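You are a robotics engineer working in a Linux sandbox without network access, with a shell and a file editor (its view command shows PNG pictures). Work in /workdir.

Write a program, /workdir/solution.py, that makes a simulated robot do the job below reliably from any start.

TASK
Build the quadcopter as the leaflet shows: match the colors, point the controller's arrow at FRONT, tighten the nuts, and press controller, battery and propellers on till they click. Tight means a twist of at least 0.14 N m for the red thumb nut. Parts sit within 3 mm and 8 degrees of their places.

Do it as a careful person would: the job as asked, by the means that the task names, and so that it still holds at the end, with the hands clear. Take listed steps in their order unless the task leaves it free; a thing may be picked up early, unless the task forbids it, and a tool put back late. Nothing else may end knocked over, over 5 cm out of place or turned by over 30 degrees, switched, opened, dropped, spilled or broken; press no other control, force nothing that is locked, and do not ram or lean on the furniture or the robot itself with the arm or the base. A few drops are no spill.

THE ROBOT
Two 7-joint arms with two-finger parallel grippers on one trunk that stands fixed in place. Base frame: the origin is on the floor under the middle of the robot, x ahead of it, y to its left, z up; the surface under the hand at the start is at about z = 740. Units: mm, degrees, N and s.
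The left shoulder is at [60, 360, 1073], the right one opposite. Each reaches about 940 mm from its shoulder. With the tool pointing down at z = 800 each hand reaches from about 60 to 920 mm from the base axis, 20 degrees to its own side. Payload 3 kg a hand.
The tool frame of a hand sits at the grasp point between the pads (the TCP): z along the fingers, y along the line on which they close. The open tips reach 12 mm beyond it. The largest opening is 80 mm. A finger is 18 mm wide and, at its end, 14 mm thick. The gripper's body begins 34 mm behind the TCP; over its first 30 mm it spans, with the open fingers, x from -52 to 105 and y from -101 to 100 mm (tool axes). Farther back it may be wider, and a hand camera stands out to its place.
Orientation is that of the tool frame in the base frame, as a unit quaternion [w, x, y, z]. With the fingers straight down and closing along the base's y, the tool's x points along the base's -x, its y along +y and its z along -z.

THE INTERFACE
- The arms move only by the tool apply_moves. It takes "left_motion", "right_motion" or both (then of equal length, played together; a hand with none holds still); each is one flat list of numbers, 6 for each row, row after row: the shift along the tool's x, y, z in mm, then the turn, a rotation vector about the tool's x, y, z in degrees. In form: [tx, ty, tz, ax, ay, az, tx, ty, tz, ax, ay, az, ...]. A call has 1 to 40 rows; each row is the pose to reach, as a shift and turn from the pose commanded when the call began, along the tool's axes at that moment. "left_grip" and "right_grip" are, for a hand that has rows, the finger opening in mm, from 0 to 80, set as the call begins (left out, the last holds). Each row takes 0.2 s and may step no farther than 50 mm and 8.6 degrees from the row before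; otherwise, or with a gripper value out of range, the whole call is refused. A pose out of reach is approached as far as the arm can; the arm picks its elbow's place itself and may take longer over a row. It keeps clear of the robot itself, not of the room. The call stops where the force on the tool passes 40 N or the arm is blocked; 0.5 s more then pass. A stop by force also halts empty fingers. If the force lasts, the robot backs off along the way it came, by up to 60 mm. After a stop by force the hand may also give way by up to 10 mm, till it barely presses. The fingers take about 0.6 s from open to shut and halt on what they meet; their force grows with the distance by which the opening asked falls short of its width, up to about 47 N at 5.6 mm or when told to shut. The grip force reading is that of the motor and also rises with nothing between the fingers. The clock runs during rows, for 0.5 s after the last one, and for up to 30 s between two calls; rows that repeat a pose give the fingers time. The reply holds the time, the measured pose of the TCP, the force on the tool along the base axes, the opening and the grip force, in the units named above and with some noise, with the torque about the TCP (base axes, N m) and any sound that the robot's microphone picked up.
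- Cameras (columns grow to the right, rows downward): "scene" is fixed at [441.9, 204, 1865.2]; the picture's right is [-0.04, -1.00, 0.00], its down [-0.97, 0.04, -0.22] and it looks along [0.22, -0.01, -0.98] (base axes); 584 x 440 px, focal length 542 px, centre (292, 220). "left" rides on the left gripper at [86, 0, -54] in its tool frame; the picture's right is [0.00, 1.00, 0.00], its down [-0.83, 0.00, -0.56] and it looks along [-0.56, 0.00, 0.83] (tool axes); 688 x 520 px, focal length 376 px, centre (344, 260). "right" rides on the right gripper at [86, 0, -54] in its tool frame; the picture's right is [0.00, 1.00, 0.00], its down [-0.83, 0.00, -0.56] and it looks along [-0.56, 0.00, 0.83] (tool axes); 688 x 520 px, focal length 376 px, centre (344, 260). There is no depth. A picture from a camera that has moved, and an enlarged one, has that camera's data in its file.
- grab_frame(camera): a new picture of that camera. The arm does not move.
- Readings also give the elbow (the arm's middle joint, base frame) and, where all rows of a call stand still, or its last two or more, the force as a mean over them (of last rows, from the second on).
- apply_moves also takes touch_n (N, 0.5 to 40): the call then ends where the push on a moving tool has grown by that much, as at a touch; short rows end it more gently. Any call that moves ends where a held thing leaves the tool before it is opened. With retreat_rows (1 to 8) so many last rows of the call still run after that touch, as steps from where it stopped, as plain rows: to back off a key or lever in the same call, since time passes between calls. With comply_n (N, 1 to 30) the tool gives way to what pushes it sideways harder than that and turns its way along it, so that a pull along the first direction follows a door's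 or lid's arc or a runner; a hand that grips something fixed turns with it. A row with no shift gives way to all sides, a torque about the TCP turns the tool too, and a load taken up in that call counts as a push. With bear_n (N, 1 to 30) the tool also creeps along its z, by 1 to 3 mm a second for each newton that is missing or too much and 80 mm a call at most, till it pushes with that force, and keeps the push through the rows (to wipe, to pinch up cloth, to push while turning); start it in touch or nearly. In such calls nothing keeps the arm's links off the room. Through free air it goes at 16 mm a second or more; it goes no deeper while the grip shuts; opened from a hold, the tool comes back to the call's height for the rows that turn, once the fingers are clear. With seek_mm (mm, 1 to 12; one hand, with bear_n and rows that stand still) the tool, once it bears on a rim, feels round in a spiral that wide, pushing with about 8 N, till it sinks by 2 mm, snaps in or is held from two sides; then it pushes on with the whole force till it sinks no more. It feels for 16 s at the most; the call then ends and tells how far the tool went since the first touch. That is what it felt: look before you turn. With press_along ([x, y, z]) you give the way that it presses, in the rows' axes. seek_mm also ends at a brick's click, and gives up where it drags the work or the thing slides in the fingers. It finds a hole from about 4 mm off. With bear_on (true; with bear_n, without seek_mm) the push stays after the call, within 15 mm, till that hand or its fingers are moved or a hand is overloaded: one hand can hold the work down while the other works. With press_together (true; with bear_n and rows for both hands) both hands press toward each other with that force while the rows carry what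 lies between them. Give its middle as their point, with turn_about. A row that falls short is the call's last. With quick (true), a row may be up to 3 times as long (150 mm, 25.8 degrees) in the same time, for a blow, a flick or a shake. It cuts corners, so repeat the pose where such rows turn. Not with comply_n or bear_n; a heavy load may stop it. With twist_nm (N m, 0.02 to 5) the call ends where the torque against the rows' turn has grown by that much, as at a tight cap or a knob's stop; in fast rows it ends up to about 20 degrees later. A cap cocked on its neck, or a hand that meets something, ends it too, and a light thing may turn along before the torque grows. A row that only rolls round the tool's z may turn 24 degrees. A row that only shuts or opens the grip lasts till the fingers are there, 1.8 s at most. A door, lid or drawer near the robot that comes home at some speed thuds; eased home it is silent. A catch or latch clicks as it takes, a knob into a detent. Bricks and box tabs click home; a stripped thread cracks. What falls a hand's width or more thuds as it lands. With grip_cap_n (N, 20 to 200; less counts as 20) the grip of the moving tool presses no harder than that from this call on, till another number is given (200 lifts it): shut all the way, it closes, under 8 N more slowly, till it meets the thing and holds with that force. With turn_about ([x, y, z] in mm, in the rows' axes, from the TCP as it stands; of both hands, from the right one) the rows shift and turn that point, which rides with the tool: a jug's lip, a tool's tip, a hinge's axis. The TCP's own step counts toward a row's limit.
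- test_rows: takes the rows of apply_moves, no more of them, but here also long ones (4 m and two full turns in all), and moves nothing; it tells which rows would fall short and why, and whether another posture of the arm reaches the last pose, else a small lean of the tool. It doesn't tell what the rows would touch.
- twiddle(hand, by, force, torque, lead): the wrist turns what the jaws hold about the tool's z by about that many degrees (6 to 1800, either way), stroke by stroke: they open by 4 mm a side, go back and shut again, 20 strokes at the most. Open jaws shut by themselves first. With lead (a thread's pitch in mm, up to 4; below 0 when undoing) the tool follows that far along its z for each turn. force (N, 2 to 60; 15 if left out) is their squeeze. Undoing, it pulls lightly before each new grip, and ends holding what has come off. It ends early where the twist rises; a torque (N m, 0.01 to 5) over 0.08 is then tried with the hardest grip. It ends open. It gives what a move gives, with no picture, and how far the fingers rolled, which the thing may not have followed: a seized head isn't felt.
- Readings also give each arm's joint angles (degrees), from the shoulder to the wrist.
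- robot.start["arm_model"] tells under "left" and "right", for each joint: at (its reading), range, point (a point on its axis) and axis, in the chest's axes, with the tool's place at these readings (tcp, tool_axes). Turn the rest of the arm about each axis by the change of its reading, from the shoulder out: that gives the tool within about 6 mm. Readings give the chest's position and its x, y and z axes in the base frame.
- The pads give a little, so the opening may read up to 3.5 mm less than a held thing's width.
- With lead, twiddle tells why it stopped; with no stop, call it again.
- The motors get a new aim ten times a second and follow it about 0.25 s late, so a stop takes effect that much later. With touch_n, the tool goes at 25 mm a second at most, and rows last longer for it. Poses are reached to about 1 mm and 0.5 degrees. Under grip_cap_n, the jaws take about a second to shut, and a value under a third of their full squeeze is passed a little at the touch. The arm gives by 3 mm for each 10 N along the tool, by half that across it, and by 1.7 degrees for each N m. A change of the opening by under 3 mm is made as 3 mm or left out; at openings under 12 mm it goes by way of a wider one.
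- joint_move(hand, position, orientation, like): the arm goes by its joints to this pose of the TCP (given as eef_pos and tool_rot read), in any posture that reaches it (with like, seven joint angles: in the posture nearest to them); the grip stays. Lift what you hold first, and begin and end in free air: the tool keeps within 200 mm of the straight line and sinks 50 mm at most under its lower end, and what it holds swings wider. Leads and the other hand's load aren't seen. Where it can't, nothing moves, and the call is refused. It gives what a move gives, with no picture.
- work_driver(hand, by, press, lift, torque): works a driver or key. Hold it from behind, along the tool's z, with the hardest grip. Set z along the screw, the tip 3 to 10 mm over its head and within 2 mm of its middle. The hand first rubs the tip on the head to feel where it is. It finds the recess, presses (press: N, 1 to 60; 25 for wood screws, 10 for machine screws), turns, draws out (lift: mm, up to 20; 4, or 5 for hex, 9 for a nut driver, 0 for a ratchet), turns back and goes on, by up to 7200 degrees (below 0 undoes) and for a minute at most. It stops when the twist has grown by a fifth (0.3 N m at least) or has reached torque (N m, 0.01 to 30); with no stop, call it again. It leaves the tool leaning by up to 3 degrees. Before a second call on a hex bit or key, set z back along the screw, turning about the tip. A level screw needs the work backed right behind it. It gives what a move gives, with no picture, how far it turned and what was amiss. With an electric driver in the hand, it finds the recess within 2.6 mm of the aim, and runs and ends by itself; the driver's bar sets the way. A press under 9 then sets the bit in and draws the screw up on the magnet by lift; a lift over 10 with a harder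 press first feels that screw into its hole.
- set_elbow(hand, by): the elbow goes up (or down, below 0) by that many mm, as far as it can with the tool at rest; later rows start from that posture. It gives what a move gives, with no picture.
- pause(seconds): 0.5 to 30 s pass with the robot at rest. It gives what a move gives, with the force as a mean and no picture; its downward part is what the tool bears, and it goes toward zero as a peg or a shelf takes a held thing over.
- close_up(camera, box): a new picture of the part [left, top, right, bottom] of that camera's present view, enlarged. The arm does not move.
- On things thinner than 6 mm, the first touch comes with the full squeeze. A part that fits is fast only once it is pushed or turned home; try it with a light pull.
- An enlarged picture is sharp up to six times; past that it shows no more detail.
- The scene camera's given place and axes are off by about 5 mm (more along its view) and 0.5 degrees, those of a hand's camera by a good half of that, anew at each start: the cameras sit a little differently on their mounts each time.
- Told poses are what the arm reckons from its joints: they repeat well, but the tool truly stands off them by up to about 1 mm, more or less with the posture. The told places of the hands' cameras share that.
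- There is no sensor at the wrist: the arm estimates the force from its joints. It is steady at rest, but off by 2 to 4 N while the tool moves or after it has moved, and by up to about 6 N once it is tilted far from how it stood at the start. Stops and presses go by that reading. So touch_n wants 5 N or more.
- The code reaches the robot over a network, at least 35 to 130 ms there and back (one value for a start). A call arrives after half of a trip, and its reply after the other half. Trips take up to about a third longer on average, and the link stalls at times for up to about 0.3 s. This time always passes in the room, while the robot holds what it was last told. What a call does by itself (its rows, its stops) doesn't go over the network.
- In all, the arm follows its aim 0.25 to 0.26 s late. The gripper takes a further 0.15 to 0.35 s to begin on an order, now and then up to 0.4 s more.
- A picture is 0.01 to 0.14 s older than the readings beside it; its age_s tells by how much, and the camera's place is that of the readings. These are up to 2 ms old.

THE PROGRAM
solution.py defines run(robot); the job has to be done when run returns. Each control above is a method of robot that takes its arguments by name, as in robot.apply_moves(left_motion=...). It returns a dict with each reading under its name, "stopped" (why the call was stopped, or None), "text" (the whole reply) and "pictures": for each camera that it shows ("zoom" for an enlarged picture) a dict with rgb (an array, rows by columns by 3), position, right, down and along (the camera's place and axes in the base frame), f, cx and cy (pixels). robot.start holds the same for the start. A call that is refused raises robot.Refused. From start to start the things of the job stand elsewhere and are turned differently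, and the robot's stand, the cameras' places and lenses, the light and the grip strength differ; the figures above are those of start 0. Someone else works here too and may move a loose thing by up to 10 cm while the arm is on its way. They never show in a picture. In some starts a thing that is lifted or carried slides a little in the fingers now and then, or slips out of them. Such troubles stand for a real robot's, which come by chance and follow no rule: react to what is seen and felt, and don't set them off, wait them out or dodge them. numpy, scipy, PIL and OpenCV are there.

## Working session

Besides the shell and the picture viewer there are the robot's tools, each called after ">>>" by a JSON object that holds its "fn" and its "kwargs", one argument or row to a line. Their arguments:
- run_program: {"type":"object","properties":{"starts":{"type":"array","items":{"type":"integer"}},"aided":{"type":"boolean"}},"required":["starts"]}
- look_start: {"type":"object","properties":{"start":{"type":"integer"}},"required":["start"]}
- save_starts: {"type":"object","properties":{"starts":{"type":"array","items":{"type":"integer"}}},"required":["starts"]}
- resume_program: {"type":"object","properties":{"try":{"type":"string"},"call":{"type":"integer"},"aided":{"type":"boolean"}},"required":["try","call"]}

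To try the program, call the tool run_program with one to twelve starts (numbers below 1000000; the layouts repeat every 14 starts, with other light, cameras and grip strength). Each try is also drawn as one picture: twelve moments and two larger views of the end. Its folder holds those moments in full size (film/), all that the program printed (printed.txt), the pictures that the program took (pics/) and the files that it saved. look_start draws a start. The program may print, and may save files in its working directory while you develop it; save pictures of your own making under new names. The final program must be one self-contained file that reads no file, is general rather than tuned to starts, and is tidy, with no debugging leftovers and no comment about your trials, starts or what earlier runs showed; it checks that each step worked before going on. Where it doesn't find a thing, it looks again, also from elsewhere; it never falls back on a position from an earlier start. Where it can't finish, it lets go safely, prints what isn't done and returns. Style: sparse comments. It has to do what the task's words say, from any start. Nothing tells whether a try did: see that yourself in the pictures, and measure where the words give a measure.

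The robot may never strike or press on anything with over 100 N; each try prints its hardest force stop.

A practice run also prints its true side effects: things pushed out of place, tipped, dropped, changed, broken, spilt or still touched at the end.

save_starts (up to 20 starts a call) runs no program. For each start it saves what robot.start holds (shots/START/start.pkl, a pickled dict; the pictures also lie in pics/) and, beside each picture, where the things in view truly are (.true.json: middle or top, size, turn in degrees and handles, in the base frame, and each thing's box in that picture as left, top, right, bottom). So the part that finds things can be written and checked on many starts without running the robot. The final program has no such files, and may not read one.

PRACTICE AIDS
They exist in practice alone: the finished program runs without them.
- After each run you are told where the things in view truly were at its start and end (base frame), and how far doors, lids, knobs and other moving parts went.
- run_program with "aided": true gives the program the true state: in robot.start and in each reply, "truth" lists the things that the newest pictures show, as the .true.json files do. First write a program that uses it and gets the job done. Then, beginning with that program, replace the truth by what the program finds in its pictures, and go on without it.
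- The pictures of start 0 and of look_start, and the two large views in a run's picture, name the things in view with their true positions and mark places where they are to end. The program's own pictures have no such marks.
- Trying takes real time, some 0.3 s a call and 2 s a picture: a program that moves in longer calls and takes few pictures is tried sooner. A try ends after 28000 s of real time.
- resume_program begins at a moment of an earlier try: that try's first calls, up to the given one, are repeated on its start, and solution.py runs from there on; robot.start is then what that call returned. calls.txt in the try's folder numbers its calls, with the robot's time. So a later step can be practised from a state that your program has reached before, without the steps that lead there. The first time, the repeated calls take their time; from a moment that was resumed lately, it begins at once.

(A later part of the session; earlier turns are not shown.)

```bash
cd /workdir && cat src/i_job.py
```

```text
HOVER = 55.0
THREAD = 2130  # degrees that a nut runs freely
IN_HAND = [2, 0.4, 1.5, 0.5, 2, 0.5]
PUSH_FITS = [CONTROLLER, BATTERY, *PROPELLERS.values()]
# Heights over its seat at which a part enters its guide, and up to which it may rest there before it is made fast.
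HEIGHTS = {**dict.fromkeys(ARMS.values(), (41, 0)), CONTROLLER: (7, 2.6), SPACER: (33, 0), DECK: (13, 0), NUT: (10, 6),
           BATTERY: (7.5, 4), **dict.fromkeys(PROPELLERS.values(), (9, 2))}


class Seat:
    """Where a kind of part belongs on the part in another seat."""

    def __init__(self, kind, under, offset, part=None):
        self.kind, self.under, self.offset, self.part = kind, under, offset, part
        self.done, self.turned = False, 0

    @property
    def T(self):
        return self.under.part.T @ self.offset

    def nearest(self, T):
        """The part's pose in the seat that is turned least from T."""
        if self.kind.period < 90:
            return self.T @ flat(yaw=heading((inverse(self.T) @ T)[:, 0]))
        return min(HANDLING[self.kind].alike(self.T), key=lambda S: angle(S, T))

    def offset_of(self, part):
        """How far the part's middle is from where it belongs."""
        return part.middle - apply(self.nearest(part.T), part.shape.middle)


def leaflet(plate):
    """The seats, step by step."""
    base = Seat(PLATE, None, None, plate)
    colours = [plate.shape.patches[a // 90 % 2] for a in CORNERS]
    arms = [Seat(ARMS[c], base, arm_seat(a)) for a, c in zip(CORNERS, colours)]
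    return [arms, [Seat(CONTROLLER, base, flat(z=32))], [Seat(SPACER, base, flat(*around(POST, a), 32)) for a in CORNERS],
            [Seat(DECK, base, flat(z=52))], [Seat(NUT, base, flat(*around(POST, a), 55)) for a in CORNERS],
            [Seat(BATTERY, base, flat(z=56.5))], [Seat(PROPELLERS[c], arm, flat(z=50)) for arm, c in zip(arms, colours)]]


class Job(Bench):
    def __init__(self, robot):
        super().__init__(robot)
        self.steps, self.shunned, self.stale, self.plate_moves, self.detours = [], [], True, 0, 0

    def hover(self, plan):
        grasp = plan.start @ plan.grip
        plan.hand.plan = plan
        self.make_room(plan.hand, grasp[:3, 3])
        plan.way = way_out(grasp, plan.width, plan.part, self.relief(plan.part))
        self.travel(plan.hand, shifted(grasp, HOVER * plan.way), 80, [grasp])

    def grasp(self, plan):
        hand, grasp = plan.hand, plan.part.T @ plan.grip
        hand.move(shifted(grasp, (HOVER - 10) * plan.way), grip=plan.width + 2 * SLACK, step=8)
        if hand.feel(grasp, -plan.way, 2.5) > 2.5:
            raise Trouble(f"the fingers met something on their way to the {plan.part.kind.name}")
        hand.grip(0)
        note('  grip', hand.width, plan.width, untwist(inverse(grasp) @ hand.T).round(1))
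        if not -4.5 < hand.width - plan.width < 2 + 3 * (plan.part in self.built):
            raise Trouble(f"the {plan.part.kind.name} is not in the fingers as it should be")

    def relocate(self, part, views):
        """Finds a loose part again in near views, also if it has been moved."""
        if refine(part, views, self.near(part), self.table) < SURE[part.kind is SPACER]:
            known = [body for body in self.frame + self.loose if body is not part]
            for body in Finder(views, self.table, known).find(part.kind, 1):
                if body.quality > part.quality + 0.1:
                    part.T, part.shape, part.quality, part.examined = body.T, body.shape, body.quality, False
        if part.kind is CONTROLLER:
            part.T = best_turn(part, views, self.near(part), self.table).T
        show('pick', views, [part], self.near(part))
        if part.quality < LIKELY[part.kind is SPACER] - 0.05:
            raise Trouble(f"the {part.kind.name} is not where it was")

    def pick(self, plan, seats=()):
        """Takes the part up, unless it lies otherwise than the plan has it; from one of the seats it is drawn straight."""
        hand, part = plan.hand, plan.part
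        self.hover(plan)
        part.T = plan.start
        self.relocate(part, [hand.look()])
        if part.kind.period < 90:
            part.T = part.T @ flat(yaw=heading((inverse(part.T) @ plan.start)[:, 0]))
        note('  pick', part.kind.name, round(part.quality, 2), untwist(inverse(plan.start) @ part.T).round(1))
        if distance(part.T @ plan.grip, plan.start @ plan.grip) > 5 or angle(part.T, plan.start) > 8:
            return False
        self.grasp(plan)
        slip = untwist(inverse(hand.T) @ part.T @ plan.grip) * [1, 0, 1, 0, 1, 0]  # the pads square the rest
        hand.load, hand.hold = part, twist(slip) @ inverse(plan.grip)
        lift = 22 * rising(hand.T)
        for seat in seats:
            if seat.kind is part.kind and np.hypot(*seat.offset_of(part)[:2]) < 4 and angle(seat.nearest(part.T), part.T) < 15:
                hand.move(shifted(seat.nearest(part.T), (seat.offset_of(part)[2] + 4) * Z) @ inverse(hand.hold), step=8)
                lift = (HEIGHTS[part.kind][0] + 9) * Z
        hand.move(shifted(hand.T, lift), step=8)
        if not self.holds(hand):
            raise Trouble(f"the {part.kind.name} has shifted in the fingers")
        return True

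    def holds(self, hand):
        """Looks how the load sits in the fingers; whether that is much as it should."""
        part, views = hand.load, [hand.look()]
        quality = settle(part, views, hand.T @ pose(6 * Z), IN_HAND, self.near(part))
        note('  holds', round(quality, 2), untwist(inverse(hand.hold) @ inverse(hand.T) @ part.T).round(1))
        show('holds', views, [part], self.near(part))
        if quality > 0.4:
            hand.hold = inverse(hand.T) @ part.T
        part.T = hand.T @ hand.hold
        return quality > 0.25

    def release(self, hand, part=None):
        part, hand.load = hand.load or part, None
        way = way_out(hand.T, round(hand.width), part, self.relief(part)) if part else rising(hand.T)
        hand.grip(hand.width + 2 * SLACK + 1)
        hand.back_off(HOVER * way)

    def put(self, hand, goal):
        """Sets the held part down."""
        part = hand.load
        self.make_room(hand, goal[:3, 3])
        self.bring(hand, goal, 22)
        if self.holds(hand):
            hand.move(shifted(goal, 14 * Z) @ inverse(hand.hold), step=10)
        tool = goal @ inverse(hand.hold)
        left = hand.feel(shifted(tool, -Z), -Z, 3, 5)
        note('  put', round(left, 1), hand.force, round(tilt(goal)))
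        self.release(hand)
        part.quality, part.examined = 0.0, False

    def pair(self, hand, seat):
        """Views of a seat from the working hand and from the watching one."""
        return [hand.look(), hand.other.look(0.6 * seat.T[:3, 3] + 0.4 * self.plate.T[:3, 3] + 35 * Z, 160)]

    def sight(self, hand, views):
        """Finds the frame, and how the part sits in the fingers."""
        part, before = hand.load, hand.hold
        if self.register(views, part, hand.T @ pose(6 * Z), IN_HAND) < 0.35:
            raise Trouble(f"the {part.kind.name} has shifted in the fingers")
        hand.hold = inverse(hand.T) @ part.T
        note('  hold', untwist(inverse(before) @ hand.hold).round(1))

    def insert(self, hand, seat):
        part, (entry, rest) = hand.load, HEIGHTS[seat.kind]

        def aim(height):
            return shifted(seat.nearest(part.T), height * Z) @ inverse(hand.hold)

        self.watch(hand.other)
        self.bring(hand, hand.plan.goal, entry + 22)
        self.sight(hand, [hand.look()])
        for attempt in range(7):
            self.travel(hand, aim(entry + 9))
            self.sight(hand, self.pair(hand, seat))
            if distance(aim(entry + 9), hand.T) > 3.5 or angle(aim(0), hand.T) > 2.5:
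                continue
            hand.heard = ""
            for height in (5.5, 2):
                hand.move(aim(entry + height))
            if hand.feel(aim(max(entry - 4, rest - 2.5)), -Z, 1.5, 6) < 3 and entry - 4 > rest:
                hand.feel(aim(rest - 2.5), -Z, 4)
            note('  in', untwist(inverse(seat.nearest(part.T)) @ part.T).round(2), hand.force)
            if seat.offset_of(part)[2] > rest + 1.6 and attempt > 1:
                hand.press(10, seek_mm=2.5)
                note('  seek', untwist(inverse(seat.nearest(part.T)) @ part.T).round(2), hand.force)
            if seat.offset_of(part)[2] < rest + 1.6:
                return
            hand.back_off((entry + 9 - seat.offset_of(part)[2]) * Z)
        raise Trouble(f"the {part.kind.name} does not go in")

    def click(self, hand, seat):
        """Presses the held part home; if the grip won't do, with the fingertips."""
        part = hand.load
        for force in (15, 30):
            if not hand.clicked:
                hand.press(force)
                note('  press', force, seat.offset_of(part).round(2), hand.force, hand.heard)
        if not hand.clicked:
            hand.shove()
            note('  shove held', seat.offset_of(part).round(2), hand.force, hand.heard)
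        self.release(hand)
        for _ in range(2):
            if not hand.clicked:
                self.register([hand.look()])
                top = pose(seat.T[:3, 3] + (part.shape.corners[:, 2].max() + 12) * Z, hand.T[:3, :3])
                hand.move(shifted(top, 20 * Z), grip=0, step=8)
                hand.feel(top, -Z, 5)
                hand.shove()
                note('  shove', (hand.T - top)[:3, 3].round(1), hand.force, hand.heard)
                hand.back_off(HOVER * Z)
                hand.grip(60)

    def mount(self, hand, seat):
        part, rest = hand.load, HEIGHTS[seat.kind][1] * (seat.kind is NUT)
        self.insert(hand, seat)
        if part.kind in PUSH_FITS:
            self.click(hand, seat)
        else:
            self.release(hand)
        part.T = shifted(seat.nearest(part.T), rest * Z)
        quality = self.register(self.pair(hand, seat), part, pose(part.middle), [1, 1, 1.5, 1, 1, 1.5])
        off, turned = np.linalg.norm(seat.offset_of(part) - rest * Z), angle(seat.nearest(part.T), part.T)
        note('  check', round(quality, 2), seat.offset_of(part).round(1), round(turned, 1))
        seen = quality > 0.35 and off < 2.5 and turned < 6
        if not (hand.clicked if part.kind in PUSH_FITS else seen):
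            raise Trouble(f"the {part.kind.name} is not seated")
        self.loose.remove(part)
        self.built.append(part)
        part.T = shifted(seat.nearest(part.T), rest * Z)
        seat.part, seat.done = part, part.kind is not NUT

    def is_clear(self, seat, part):
        """Whether no other loose part lies where this one is to go."""
        return self.relief(part, *self.frame).gaps(seat.T[None], seat.kind.shape.cloud, 2)[0][0] > -1.5

    def choose(self, parts, seats):
        """The best plan for one of the parts: straight to a seat, by way of stops, or with no room to spare."""
        plans = []
        for staged, bold, enough in [(False, False, 4), (True, self.detours > 4, 20), (True, True, 0)]:
            for part in parts:
                goals = [seat.T for seat in seats if seat.kind is part.kind and self.is_clear(seat, part)]
                if goals:
                    here, there = self.relief(part, bold=bold), self.relief(part)
                    plans.append(plan_carry(part, goals, self.hands, here, there, self.shunned, staged))
            if any(plan.cost < enough for plan in plans):
                break
        return min((plan for plan in plans if np.isfinite(plan.cost)), key=lambda plan: plan.cost, default=None)

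    def clearing(self, parts, seats):
        """A plan to take away a loose part that lies close to these parts or seats."""
        ghosts = [Body(seat.kind.shape, seat.T) for seat in self.steps[0] + seats]
        wanted = np.concatenate([body.cloud[::9] for body in parts + ghosts[4:]])
        gaps = {body: np.linalg.norm(wanted[:, None] - body.cloud[::9], axis=2).min() for body in self.loose if body not in parts}
        for body, bold in itertools.product(sorted(gaps, key=gaps.get), (False, True)):
            if gaps[body] < 30:
                here, there = self.relief(body, bold=bold), self.relief(extra=ghosts)
                plan = plan_carry(body, [], self.hands, here, there, self.shunned)
                if np.isfinite(plan.cost):
                    return plan

    def carry(self, seats):
        """Brings one part to an empty seat, or to where it can be taken better."""
        parts = [part for part in self.loose if any(seat.kind is part.kind for seat in seats)]
        for part in parts:
            if part.quality < SURE[part.kind is SPACER] and not part.examined:
                return self.examine(part.kind, part.middle, part)
        if not parts:
            raise Trouble(f"no {seats[0].kind.name} was found")
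        plan = self.choose(parts, seats) or self.clearing(parts, seats)
        if not plan:
            raise Trouble(f"no way was found to take the {parts[0].kind.name}")
        note('plan', plan.part.kind.name, plan.hand.name, round(plan.cost, 1), plan.final, plan.part.middle.round(), round(tilt(plan.start)), plan.width, 'tilts', round(180 - tilt(plan.start @ plan.grip)), round(180 - tilt(plan.goal @ plan.grip)))
        if not self.pick(plan, seats):
            return
        if plan.final:
            self.mount(plan.hand, min(seats, key=lambda seat: distance(seat.T, plan.goal)))
            self.detours = 0
        else:
            self.put(plan.hand, plan.goal)
            self.detours += 1
            self.shunned += [plan] * (self.detours > 3)

    def move_plate(self):
        """Takes the plate to a better place to build, if there is one."""
        arms = [body for body in self.loose if body.kind in ARMS.values()]
        places, cost = building_sites(self.plate, self.hands, self.relief(self.plate), self.relief(self.plate, *arms))
        note('site', cost[0].round(1), cost.min().round(1), places[cost.argmin()][:2, 3])
        if cost[0] <= cost.min() + 0.5 + 3 * self.plate_moves or self.plate_moves > 2:
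            return False
        goals = [places[cost.argmin()] @ flat(yaw=a) for a in range(0, 360, 90)]
        relief = self.relief(self.plate)
        plan = plan_carry(self.plate, goals, self.hands, relief, relief, self.shunned, False)
        if np.isfinite(plan.cost) and self.pick(plan):
            self.put(plan.hand, plan.goal)
            self.plate_moves += 1
        return np.isfinite(plan.cost)

    def screw(self, hand, seat):
        """Runs a nut down in long strokes, then turns it in short ones till it resists so much that the pads slip."""
        start, stroke = spinning(hand, seat.T)
        self.travel(hand, shifted(start, HOVER * Z), 80, [start @ flat(yaw=a) for a in np.linspace(0, stroke, 6)])
        nut = seat.part
        if self.register([hand.look()], nut, nut.T, [0.3, 0.3, 2.5, 1, 1, 0]) < 0.3:
            self.built.remove(nut)
            seat.part, seat.turned = None, 0
            raise Trouble("a nut is not on its post")
        start = pose(seat.T[:3, 3] + 23 * Z, start[:3, :3])
        idle = hand.twist()
        hand.move(shifted(start, 30 * Z), grip=32)
        if hand.feel(start, -Z, 2.5) > 2.5:
            raise Trouble("the fingers met something on their way to a nut")
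        resisted = 0
        note('STEP')
        for _ in range(26):
            ahead = min(stroke, THREAD - seat.turned)
            seat.turned += max(ahead, 0)
            if ahead > 0:
                hand.roll(start, ahead, 0)
            else:
                hand.grip(0)
                ahead, resisted = 64, (resisted + 1) * (hand.twist() - idle > 0.09)
            note('  turn', seat.turned, stroke, round(idle, 2), resisted, hand.width, hand.force, hand.other.force)
            if hand.width < 10:
                raise Trouble("a nut is not in the fingers as it should be")
            nut.T = shifted(seat.nearest(nut.T), max(THREAD - seat.turned, 0) / 360 * Z)
            if resisted > 1:
                seat.done = True
                return self.release(hand)
            hand.roll(start @ flat(yaw=ahead), -ahead, 32)
            start = shifted(start, self.drift(hand, nut))
        raise Trouble("a nut has not come tight")

    def drift(self, hand, nut):
        """Looks how far the frame has given way under the fingers, going by a nut between them."""
        before, views = nut.T, [hand.look()]
        quality = settle(nut, views, nut.T, [1.5, 1.5, 0.3, 0.1, 0.1, 0], self.near(nut))
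        way, nut.T = (nut.T - before)[:3, 3] * [1, 1, 0], before
        note('  drift', round(quality, 2), way.round(1), (way @ hand.T[:3, :3]).round(1), STATE.get('step'))
        show('drift', views, [nut], self.near(nut))
        way *= quality > 0.4 and np.linalg.norm(way) > 1.5
        for body in self.frame:
            body.T = shifted(body.T, way)
        return way

    def tighten(self, seats):
        """Tightens nuts while the other hand holds the frame by a motor."""
        arms = [seat.part for seat in self.steps[0]]
        plan, free = plan_brace([seat.T for seat in seats], arms, self.hands, [self.relief(arm) for arm in arms])
        if plan is None:
            raise Trouble("no way was found to hold the frame")
        note('brace', plan.hand.name, round(plan.cost, 1), free, (plan.start @ plan.grip)[:3, 2:].T.round(2))
        self.park(plan.hand.other)
        self.hover(plan)
        self.register([plan.hand.look()])
        self.grasp(plan)
        self.bracing = plan.hand
        for seat in itertools.compress(seats, free):
            self.screw(plan.hand.other, seat)
            note('CHECK', self)
        self.park(plan.hand.other)
        self.bracing = None
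        self.release(plan.hand, plan.part)

    def advance(self):
        """Does the next thing that the leaflet asks for."""
        if self.stale:
            self.survey()
            self.stale = False
        elif self.plate is None:
            raise Trouble("the belly plate was not found")
        elif not self.built and not self.plate.examined:
            self.examine(PLATE, self.plate.middle, self.plate)
        elif self.built or not self.move_plate():
            self.steps = self.steps if self.built else leaflet(self.plate)
            seats = next(seats for seats in self.steps if not all(seat.done for seat in seats))
            empty = [seat for seat in seats if seat.part is None]
            if empty:
                self.carry(empty)
            else:
                self.tighten([seat for seat in seats if not seat.done])

    def refuge(self, hand):
        """Where to set the load down: where it came from or, if it hangs askew, on an open place."""
        start = hand.plan.start
        if not self.holds(hand):
            P = apply(start, hand.load.shape.corners)
            for spot in self.relief().spots(7):
                goal = shifted(start, spot - np.r_[P[:, :2].mean(0), P[:, 2].min()])
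                if hand.margin(goal @ inverse(hand.hold)) > 0 and spot[1] * hand.side > -100:
                    return goal
        return start

    def let_go(self):
        """Sets down what the hands hold and lifts them clear."""
        for hand in sorted(self.hands, key=lambda hand: hand is self.bracing):
            try:
                hand.rest()
                if hand.load and hand.width < hand.plan.width - 5:
                    hand.load = None
                if hand.load:
                    self.put(hand, self.refuge(hand))
            except Trouble as trouble:
                print("Trouble:", trouble)
            with contextlib.suppress(Trouble):
                if hand.load:
                    hand.feel(shifted(hand.T, -min(hand.T[2, 3] - self.table.z, 170) * Z), -Z, 0)
                if hand.load or hand.T[2, 3] < 900:
                    self.release(hand)
            hand.load = None
        self.bracing = None

    def undone(self):
        if not self.steps:
            return ["everything"]
        return [seat.kind.name for seats in self.steps for seat in seats if not seat.done]

    def build(self):
        troubles = 0
        for _ in range(150):
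            left = self.undone()
            if not left or troubles > 6:
                break
            try:
                self.advance()
            except Trouble as trouble:
                print("Trouble:", trouble)
                note('TROUBLE', trouble)
                self.shunned += [hand.plan for hand in self.hands if hand.plan]
                self.let_go()
                self.stale, troubles = True, troubles + 1
            troubles *= len(self.undone()) == len(left)
            for hand in self.hands:
                hand.plan = None
            note('CHECK', self)


def run(robot):
    job = Job(robot)
    try:
        job.build()
    finally:
        job.let_go()
        for hand in job.hands:
            with contextlib.suppress(Trouble):
                job.park(hand)
        print("Not done: " + ", ".join(job.undone()) if job.undone() else "The quadcopter is built.")
```

```bash
cd /workdir && cat src/h_scene.py src/f_robot.py
```

```text
class Bench:
    """What is known of the table and the parts, and the hands' ways over them."""

    def __init__(self, robot):
        self.hands = left, right = Hand("left", robot), Hand("right", robot)
        left.other, right.other = right, left
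        self.first_views = [hand.view(hand.lens) for hand in self.hands]
        self.table, self.plate, self.built, self.loose = None, None, [], []
        self.surveys, self.bracing = 0, None

    @property
    def frame(self):
        return [self.plate] + self.built if self.plate else []

    def relief(self, *without, extra=(), bold=False):
        without += tuple(hand.load for hand in self.hands)
        brace = [Body(gripper_shape(round(hand.width)), hand.T) for hand in self.hands if hand is self.bracing]
        return Relief(self.table, [body for body in [*self.frame, *self.loose, *brace, *extra] if body not in without], bold)

    def near(self, body):
        return [b for b in self.frame + self.loose if b is not body and np.linalg.norm(b.middle - body.middle) < 150]

    def routes(self, hand, goal, grip):
        """Ways that lead up, over all that stands between and down to the goal; the easiest on the arm come first."""
        points = np.r_[PALM_POINTS, jaw_points(round(hand.width)), jaw_points(round(grip or hand.width))]
        if hand.load:
            points = np.r_[points, swing(hand, 90 * (distance(hand.T, goal) > 70))]
        relief, found = self.table and self.relief(), []
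        inward = hand.shoulder + 620 * across((hand.T + goal)[:3, 3] / 2 - hand.shoulder, Z)
        for long_way, detour in itertools.product((False, True), (0, 1, 2)):
            route = sweep(hand.T, goal, long_way, 12)
            if detour:
                via = route[len(route) // 2]
                R = via[:3, :3] if detour == 1 else turn(Z, leaning(via[:3, :3])[1]) @ DOWN
                via = pose(np.r_[inward[:2], via[2, 3]], R)
                route = np.r_[sweep(hand.T, via, step=12), sweep(via, goal, step=12)]
            route = np.r_[[hand.T], route]
            if relief:
                lack = 10 - relief.gaps(route, points, 9)[0]
                route[:, 2, 3] = np.maximum(route[:, 2, 3], (route[:, 2, 3] + lack)[lack > 0].max(initial=0))
            poses = [*sweep(hand.T, route[0], step=25), *route[3:-1:3], route[-1], route[-1], *sweep(route[-1], goal, step=12)]
            found.append((min(hand.margin(route).min(), -3) - 2 * long_way - detour, poses))
        return [poses for _, poses in sorted(found, key=lambda route: -route[0])]

    def travel(self, hand, goal, grip=None, then=()):
        """Takes a hand to the goal, in a posture from which it reaches the poses that are to follow."""
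        hand.raise_elbow()
        for stuck in (abs(hand.joints[0]) > 105 and distance(hand.T, goal) > 150, True):
            if stuck:
                hand.unwind(goal)
            route = next((poses for poses in self.routes(hand, goal, grip) if hand.reaches(poses)), None)
            if route:
                hand.follow(route, grip)
                hand.raise_elbow()
                if not then or hand.reaches(then):
                    return
        raise Trouble(f"the {hand.name} hand does not reach its goal")

    def bring(self, hand, goal, height):
        """Carries the load at least that high over a pose, and so high that it could swing down without a touch."""
        tool = goal @ inverse(hand.hold)
        height = max(height, 8 - self.relief().gaps(tool[None], swing(hand, 90), 5)[0][0])
        self.travel(hand, shifted(tool, height * Z), then=[tool])

    def station(self, hand, eyes, target, merit):
        """Takes the hand's camera to the best of the poses from which it looks at the target."""
        poses = np.concatenate([hand.viewpoints(eye, target) for eye in eyes])
        value = merit(poses) + np.minimum(hand.margin(poses), 20) / np.where(hand.margin(poses) > 0, 100, 0.1)
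        if self.table:
            value -= np.maximum(25 - self.relief().gaps(poses, np.r_[PALM_POINTS, jaw_points(70)], 9)[0], 0)
        self.travel(hand, poses[value.argmax()], 80)

    def park(self, hand):
        goal = pose((640, 580 * hand.side, 1040), DOWN)
        if distance(hand.T, goal) > 20:
            self.travel(hand, goal)

    def make_room(self, hand, P):
        """Sends the other hand away if this one is to work near it."""
        if (hand.T[1, 3] - hand.other.T[1, 3]) * hand.side < 250 or (P[1] - hand.other.T[1, 3]) * hand.side < 300:
            self.park(hand.other)

    def watch(self, hand):
        """Sets a hand's camera to look at the frame from low on its own side."""
        P = self.plate.T[:3, 3] + 55 * Z
        eye = P + 430 * unit([-0.15, hand.side, 0.37])
        if np.linalg.norm((hand.T @ hand.mount)[:3, 3] - eye) > 40:
            self.make_room(hand, eye)
            self.station(hand, [eye], P, lambda T: -T[:, 2, 2])

    def overview(self):
        """Wide and enlarged views of the table from above, from other places each time."""
        wide, close, fingers = [], [], {}
        dx, dy = [(0, 0), (-50, 45), (25, -45)][self.surveys % 3]
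        self.surveys += 1
        for hand, places in zip(self.hands, [(80, 300, 520), (-500, -290, -80)]):
            self.make_room(hand, (735, 0))
            for y in np.add(places, dy):
                self.station(hand, [(735 + dx, y, 1150)], (715, y, 740), lambda T: T[:, 0, 0])
                wide.append(hand.look())
                close.append(hand.look((740, y, 750), 310))
            if self.table is None:
                h, w = hand.lens["rgb"].shape[:2]
                fingers[hand] = [hand.enlarge((x, h / 2, x + w / 2, h)) for x in (0, w / 2)]
        if self.table is None:
            self.calibrate(wide, fingers)
        return renewed(wide), renewed(close)

    def calibrate(self, wide, fingers):
        for hand in self.hands:
            hand.tint = find_tint([view for view in wide if view.hand is hand])
            hand.mount, quality = find_mount(renewed(fingers[hand]), hand.width)
            note('mount', hand.name, untwist(inverse(NOMINAL_MOUNT) @ hand.mount).round(1), round(quality, 2))
        self.table = Table(renewed(wide), 740.0)
        self.table.calibrate(renewed(wide + self.first_views))

    def lacking(self, kind):
        return kind.count - sum(body.kind is kind for body in self.frame + self.loose)

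    def add(self, bodies):
        for body in bodies:
            if body.kind is PLATE:
                self.plate = body
            else:
                self.loose.append(body)

    def survey(self):
        """Looks the table over and finds the frame and the loose parts anew."""
        wide, close = self.overview()
        views = wide + close
        if self.built:
            self.register(nearest(wide, self.plate.middle, 2))
        else:
            self.plate = None
        self.loose = [body for body in self.loose if nearest(views, body.middle) and SURE[body.kind is SPACER]
                      < refine(body, nearest(views, body.middle), self.near(body), self.table)]
        finder = Finder(views, self.table, self.frame + self.loose)
        for kind in KINDS:
            self.add(finder.find(kind, self.lacking(kind)))
        self.table.chart(wide, self.frame + self.loose)
        for kind in KINDS:
            visited = []
            for *_, P in finder.seeds(kind) if self.lacking(kind) else []:
                if self.lacking(kind) and len(visited) < 3 and all(np.linalg.norm(P - Q) > 80 for Q in visited):
                    visited.append(P)
                    self.examine(kind, P)
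                    self.table.chart(wide, self.frame + self.loose)
        note('survey', [(b.kind.name[:8], round(float(b.quality), 2), round(tilt(b.T))) for b in self.loose if b.quality < 0.62 or tilt(b.T) > 30], [k.name for k in KINDS if self.lacking(k)])
        show('survey', wide[1:5], self.frame + self.loose, [])

    def examine(self, kind, P, former=None):
        """Looks for a part near a place from close by, and forgets what was formerly taken for it."""
        hand = self.hands[int(P[1] < 0)]
        self.make_room(hand, P)
        back, views = across(hand.shoulder - P, Z), []
        for a in (-50, 50):
            eyes = [P + 260 * (turn(Z, a) @ back * np.sin(b) + Z * np.cos(b)) for b in (0.4, 0.6, 0.8)]
            self.station(hand, eyes, P, lambda T: -T[:, 2, 2])
            views.append(hand.look(P, 210))
        self.plate = None if former is self.plate else self.plate
        self.loose = [body for body in self.loose if body is not former]
        found = Finder(views, self.table, self.frame + self.loose).find(kind, 1)
        note('examine', kind.name, P.round(), [(b.middle.round(), round(float(b.quality), 2), round(tilt(b.T))) for b in found])
        show('exam', views, found, [])
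        for body in found:
            body.examined = True
        self.add(found)

    def register(self, views, part=None, pivot=None, spread=None):
        """Fits the frame to views, of which the first sets the base; a part may move about a pivot by that spread.

        Gives the share of the part's edges that the views confirm.
        """
        group = [body for body in self.frame if body is not part]
        frame = [body for body in group if body.kind not in PROPELLERS.values()]
        parts = [part] * bool(part)
        others = [b for b in self.loose + group if b not in frame + parts and distance(b.T, self.plate.T) < 250]

        def whole(mm):
            return Freedom([mm, mm, 0.8, 0.2, 0.2, mm / 2], [(body, self.plate.T) for body in group])

        def camera(view, mm):
            return Freedom([mm, mm, mm, 0.1, 0.1, 0.1], [(view, pose(self.plate.T[:3, 3]))])

        before, results = [body.T for body in group], []
        for doubt in range(3):
            move = Finder(views, self.table, parts).follow(group) if doubt == 2 else np.eye(4)
            for body in group:
                body.T = move @ body.T
            for reach in (16, 6)[doubt == 0:]:
                quality = agreement(fit(frame, views[:1], [whole(reach / 2.4)], others + parts, reach))
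            results.append((quality - 0.02 * doubt, [body.T for body in group]))
            note('follow', doubt, untwist(inverse(before[0]) @ self.plate.T).round(1), round(quality, 2)) if doubt or quality <= 0.6 else 0
            for body, T in zip(group, before):
                body.T = T
            if quality > 0.6:
                break
        quality, poses = max(results, key=lambda result: result[0])
        if quality < 0.42:
            show('lost', views, frame + parts, others)
            raise Trouble("the frame is not where it was")
        for body, T in zip(group, poses):
            body.T = T
        for view in views[1:]:
            fit(frame, [view], [camera(view, 2)], others + parts, 6)
        freedoms = [whole(1)] + [camera(view, 1) for view in views[1:]]
        freedoms += [Freedom([0.2, 0.2, 0.2, 0.2, 0.2, 1.2], [(body, body.T @ pose(-80 * X))])
                     for body in frame if body.kind in ARMS.values()]
        if part:
            settle(part, views, pivot, spread, others + frame)
            freedoms.append(Freedom(0.6 * np.array(spread), [(part, pivot)]))
        contours = fit(frame + parts, views, freedoms, others, 2)
        show('reg', views, frame + parts, others)
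        note('  reg', [round(float(agreement([c for c in contours if c.body is not part], None, v)), 2) for v in views], [round(float(agreement(contours, part, v)), 2) for v in views if part], untwist(inverse(before[0]) @ self.plate.T).round(1))
        return agreement(contours, part)


def swing(hand, degrees):
    """The load's points in the tool frame, also as they would lie if it turned that far between the pads."""
    P = apply(hand.hold, hand.load.shape.cloud[::5])
    if degrees and hand.load.kind in ARMS.values():  # an arm may also slide till it hangs by its end
        P = np.r_[P, P * 118 / np.linalg.norm(P, axis=1).max()]
    return np.concatenate([P @ turn(Y, a) for a in range(-degrees, degrees + 1, 30)])


def renewed(views):
    """The same pictures under the cameras' present calibration."""
    return [view.hand.view(view.picture, view) for view in views]


def settle(part, views, pivot, spread, others):
    """Fits a part that may have moved about a pivot, casting wider if need be; gives its agreement."""
    start, results = part.T, []
    for share, reach in [(1, 5), (3.5, 15)]:
        part.T = start
        results.append((agreement(fit([part], views, [Freedom(share * np.array(spread), [(part, pivot)])], others, reach)), part.T))
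        if results[0][0] > 0.62:
            break
    quality, part.T = max(results, key=lambda result: result[0])
    return quality
DOWN = np.diag([-1.0, 1, -1])


class Trouble(Exception):
    pass


class Refusal(Trouble):
    pass


def across(v, axis):
    return unit(v - (v * axis).sum(-1, keepdims=True) * axis)


def between(a, b):
    return np.degrees(np.arccos(np.clip((a * b).sum(-1), -1, 1)))


def rising(T):
    """The steepest way up along which a tool's pads slide without touching what is between them."""
    return across(Z, T[:3, 1])


def leaning(R):
    """Splits a tool's orientation into the lean of its fingers, as a rotation vector, and a yaw."""
    lean = unit(np.cross(-Z, R[:, 2])) * np.radians(between(-Z, R[:, 2]))
    return lean, heading(Rotation.from_rotvec(-lean).apply(-R[:, 0]))


def sweep(A, B, long_way=False, step=45.0):
    """Poses from A to B, each within a row's limits of the one before."""
    (lean0, yaw0), (lean1, yaw1) = leaning(A[:3, :3]), leaning(B[:3, :3])
    spin = wrap(yaw1 - yaw0)
    spin -= 360 * np.sign(spin) * long_way
    n = int(max(distance(A, B) / step, (abs(spin) + np.degrees(np.linalg.norm(lean1 - lean0))) / (step / 5.7))) + 1
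    s = np.arange(1, n + 1)[:, None] / n
    T = np.tile(np.eye(4), (n, 1, 1))
    T[:, :3, 3] = A[:3, 3] + s * (B[:3, 3] - A[:3, 3])
    T[:, :3, :3] = (Rotation.from_rotvec(lean0 + s * (lean1 - lean0))
                    * Rotation.from_rotvec(np.radians(yaw0 + s * spin) * Z)).as_matrix() @ DOWN
    return T


class Hand:
    def __init__(self, name, robot):
        start = robot.start
        self.name, self.robot, self.side = name, robot, 1 if name == "left" else -1
        self.shoulder = np.add(start["chest position"], start["arm_model"][name]["point"][0])
        self.lens = start["pictures"][name]
        self.mount, self.tint = NOMINAL_MOUNT, np.ones(3)
        self.other, self.load, self.hold, self.plan, self.heard = None, None, None, None, ""
        self.reply = start
        self.read(start)

    def read(self, reply):
        w, *xyz = reply[self.name + "_tool_rot"]
        self.T = pose(reply[self.name + "_eef_pos"], Rotation.from_quat([*xyz, w]).as_matrix())
        self.width, self.force = reply[self.name + "_width"], np.array(reply[self.name + "_force"])
        self.elbow, self.joints = np.array(reply[self.name + "_elbow"]), reply[self.name + "_joint angles"]
        if self.load:
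            self.load.T = self.T @ self.hold

    def call(self, control, **arguments):
        try:
            self.reply = getattr(self.robot, control)(**arguments)
        except self.robot.Refused as refusal:
            raise Refusal(f"{control} was refused: {refusal}") from refusal
        self.read(self.reply)
        self.other.read(self.reply)
        self.heard += str(self.reply.get("heard", ""))
        note('SAID', self.reply)
        if self.load and "left the tool" in (self.reply["stopped"] or ""):
            lost, self.load = self.load, None
            raise Trouble(f"the {lost.kind.name} slipped out of the fingers")
        return self.reply

    @property
    def clicked(self):
        return "snap" in self.heard or "click" in self.heard

    def margin(self, T):
        """How far tool poses lie within the arm's reach with the elbow up, in mm or degrees; below 0 is outside."""
        z, flange = T[..., :3, 2], T[..., :3, 3] - 207 * T[..., :3, 2] - self.shoulder
        out = across(flange - 300 * Z, z)
        for _ in range(4):
            wrist = flange - 88 * out
            span = np.linalg.norm(wrist, axis=-1, keepdims=True)
            line = wrist / span
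            below = across(-Z, line)
            dip = np.arccos(np.clip((span ** 2 + 392.8 ** 2 - 326.6 ** 2) / (2 * span * 392.8), -1, 1)) + np.radians(12.1)
            forearm = line * np.cos(dip) + below * np.sin(dip)
            out = across(forearm, z)
        roll = between(unit(np.cross(forearm, z)), np.cross(line, below))
        x = T[..., :3, 0]
        spin = self.side * np.degrees(np.arctan2((np.cross(out, x) * z).sum(-1), -(out * x).sum(-1)))
        return np.min([703 - span[..., 0], span[..., 0] - 260, between(forearm, z) - 12, 125 - roll,
                       152 - np.abs(wrap(spin + 45))], axis=0)

    def rows(self, poses):
        rows = np.array([np.zeros(6)] + [untwist(inverse(self.T) @ T) for T in poses])
        for before, row in zip(rows, rows[1:]):
            if np.linalg.norm(row[3:] - before[3:]) > 180:
                row[3:] -= 360 * unit(row[3:])
        return {self.name + "_motion": rows[1:].ravel().tolist()}

    def play(self, poses, grip=None, **options):
        if grip is not None:
            options[self.name + "_grip"] = float(np.clip(grip, 0, 80))
        return self.call("apply_moves", **self.rows(poses), **options)["stopped"]

    def follow(self, poses, grip=None):
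        """Moves through free air."""
        poses = list(poses)
        while poses:
            n = next((i for i, T in enumerate(poses[:39]) if angle(self.T, T) > 170), min(len(poses), 39))
            goal = poses[n - 1]
            stopped = self.play(poses[:n] + [goal], grip)
            if distance(self.T, goal) > 1.5 or angle(self.T, goal) > 0.7:
                self.rest()
            if stopped or distance(self.T, goal) > 4 or angle(self.T, goal) > 2.5:
                raise Trouble(f"the {self.name} hand was stopped: {stopped or 'it fell short'}")
            poses, grip = poses[n:], None

    def move(self, goal, grip=None, step=45.0):
        self.follow(sweep(self.T, goal, step=step), grip)

    def reaches(self, poses):
        """Whether the arm gets through these poses from its present posture."""
        text = self.robot.test_rows(**self.rows(poses[::-1 - len(poses) // 40][::-1]))["text"]
        note('TEST', text)
        return "fall short" not in text

    def raise_elbow(self):
        """Brings the elbow back up if it has swung aside, where it would stay."""
        flange = self.T[:3, 3] - 207 * self.T[:3, 2]
        elbow = self.elbow - self.shoulder
        if abs(elbow @ unit(np.cross(Z, flange - self.shoulder))) > 55 and elbow[2] < 305:
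            self.call("set_elbow", hand=self.name, by=250)

    def unwind(self, goal):
        """Lifts the tool high and brings the arm by its joints into an easy posture that faces the goal."""
        self.play(sweep(self.T, shifted(self.T, max(1020 - self.T[2, 3], 0) * Z), step=25))
        if abs(self.joints[0]) > 75:  # the shoulder turns back only while the upper arm stands upright
            P = self.shoulder + 540 * across(self.T[:3, 3] - self.shoulder, Z) - 50 * Z
            self.play(sweep(self.T, pose(P, turn(Z, leaning(self.T[:3, :3])[1]) @ DOWN)))
            self.call("set_elbow", hand=self.name, by=250)
        for share in (0.7, 0):
            base = share * -self.side * heading(goal[:3, 3] - self.shoulder)
            wrist = np.clip(wrap(base + self.side * leaning(goal[:3, :3])[1] + 45), -120, 120) - 45
            P = self.shoulder + 560 * turn(Z, -self.side * base) @ X - 50 * Z
            x, y, z, w = Rotation.from_matrix(turn(Z, self.side * (wrist - base)) @ DOWN).as_quat().tolist()
            with contextlib.suppress(Refusal):
                self.call("joint_move", hand=self.name, position=P.tolist(), orientation=[w, x, y, z],
                          like=[float(base), 5, 0, 120, 0, 55, float(wrist)])
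                note('   unwind', self.reply[self.name + '_joint angles'], self.T[:3, 3])
                break

    def feel(self, goal, way, enough, force=7.0, gently=8.0):
        """Goes along that way to the goal, or till the tool touches something twice; gives the length that is left."""
        left = (goal - self.T)[:3, 3] @ way
        for _ in range(5):
            marks = np.r_[np.arange(0, np.clip(left - 1, 1, gently), 1.6), np.arange(gently, left - 2, 5)][::-1]
            stopped = self.play([shifted(goal, -s * way) for s in marks], touch_n=force)
            before, left = left, (goal - self.T)[:3, 3] @ way
            if not stopped or left < enough or left > before - 0.7:
                break
        return left

    def back_off(self, way):
        """Draws back from a touch, after which the arm's aim may lie deeper than the tool."""
        goal = shifted(self.T, way)
        self.play(sweep(self.T, goal, step=12))
        if distance(self.T, goal) > 5:
            self.move(goal, step=12)

    def press(self, force, **options):
        """Pushes straight down."""
        self.play([self.T] * 8, bear_n=force, press_along=(-self.T[2, :3]).tolist(), **options)

    def shove(self):
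        """Pushes straight down till the robot's own force limit ends it."""
        self.play([shifted(self.T, -s * Z) for s in np.arange(2.5, 30, 2.5)])

    def roll(self, start, degrees, grip=None):
        """Sets the fingers, then rolls about the tool's z from the start."""
        steps = np.linspace(0, degrees, int(abs(degrees) / STATE.get('step', 23.9)) + 2)
        stopped = self.play([self.T] + [start @ flat(yaw=a) for a in steps], grip)
        if stopped:
            raise Trouble(f"the {self.name} hand was stopped: {stopped}")

    def twist(self, steps=8):
        """The mean torque against short rolls of 8 degrees."""
        readings = []
        for _ in range(steps):
            self.play([self.T @ flat(yaw=8)])
            readings.append(-self.T[:3, 2] @ self.reply[self.name + "_wrist_torque"])
        note('   twist', np.round(readings, 2))
        return np.mean(readings[1:])

    def grip(self, width):
        self.play([self.T], width)

    def rest(self, seconds=0.5):
        self.call("pause", seconds=seconds)

    def look(self, target=None, span=0):
        """A view from the hand's camera; with a target, enlarged to about span mm from top to bottom."""
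        size, share = np.array(self.lens["rgb"].shape[1::-1]), 1.0
        if target is not None:
            c = apply(inverse(self.T @ self.mount), target)
            share = max(span * self.lens["f"] / c[2] / size[1], 1 / 6)
        if share > 0.85:
            return self.view(self.robot.grab_frame(camera=self.name)["pictures"][self.name])
        half = size * share / 2
        middle = np.clip(c[:2] / c[2] * self.lens["f"] + [self.lens["cx"], self.lens["cy"]], half, size - half)
        return self.enlarge(np.r_[middle - half, middle + half])

    def enlarge(self, box):
        return self.view(self.robot.close_up(camera=self.name, box=[int(v) for v in box])["pictures"]["zoom"])

    def view(self, picture, taken=None):
        """Makes a view of a picture that was taken here, or with the same poses as another view."""
        tool = taken.tool if taken else self.T
        blockers = taken.blockers if taken else [(gripper_shape(round(hand.width)), hand.T) for hand in (self, self.other)]
        view = View(picture, tool @ self.mount, self.tint, blockers)
        view.hand, view.tool, view.picture = self, tool, picture
        return view

    def viewpoints(self, eye, target):
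        """Tool poses that put the camera at eye, looking at target, for all turns about the line of sight."""
        along = unit(np.subtract(target, eye))
        right = across(Y + 0.01 * X + 0.02 * Z, along)
        R = np.c_[right, np.cross(along, right), along]
        return np.array([pose(eye, R @ turn(Z, a)) @ inverse(self.mount) for a in range(0, 360, 15)])
```

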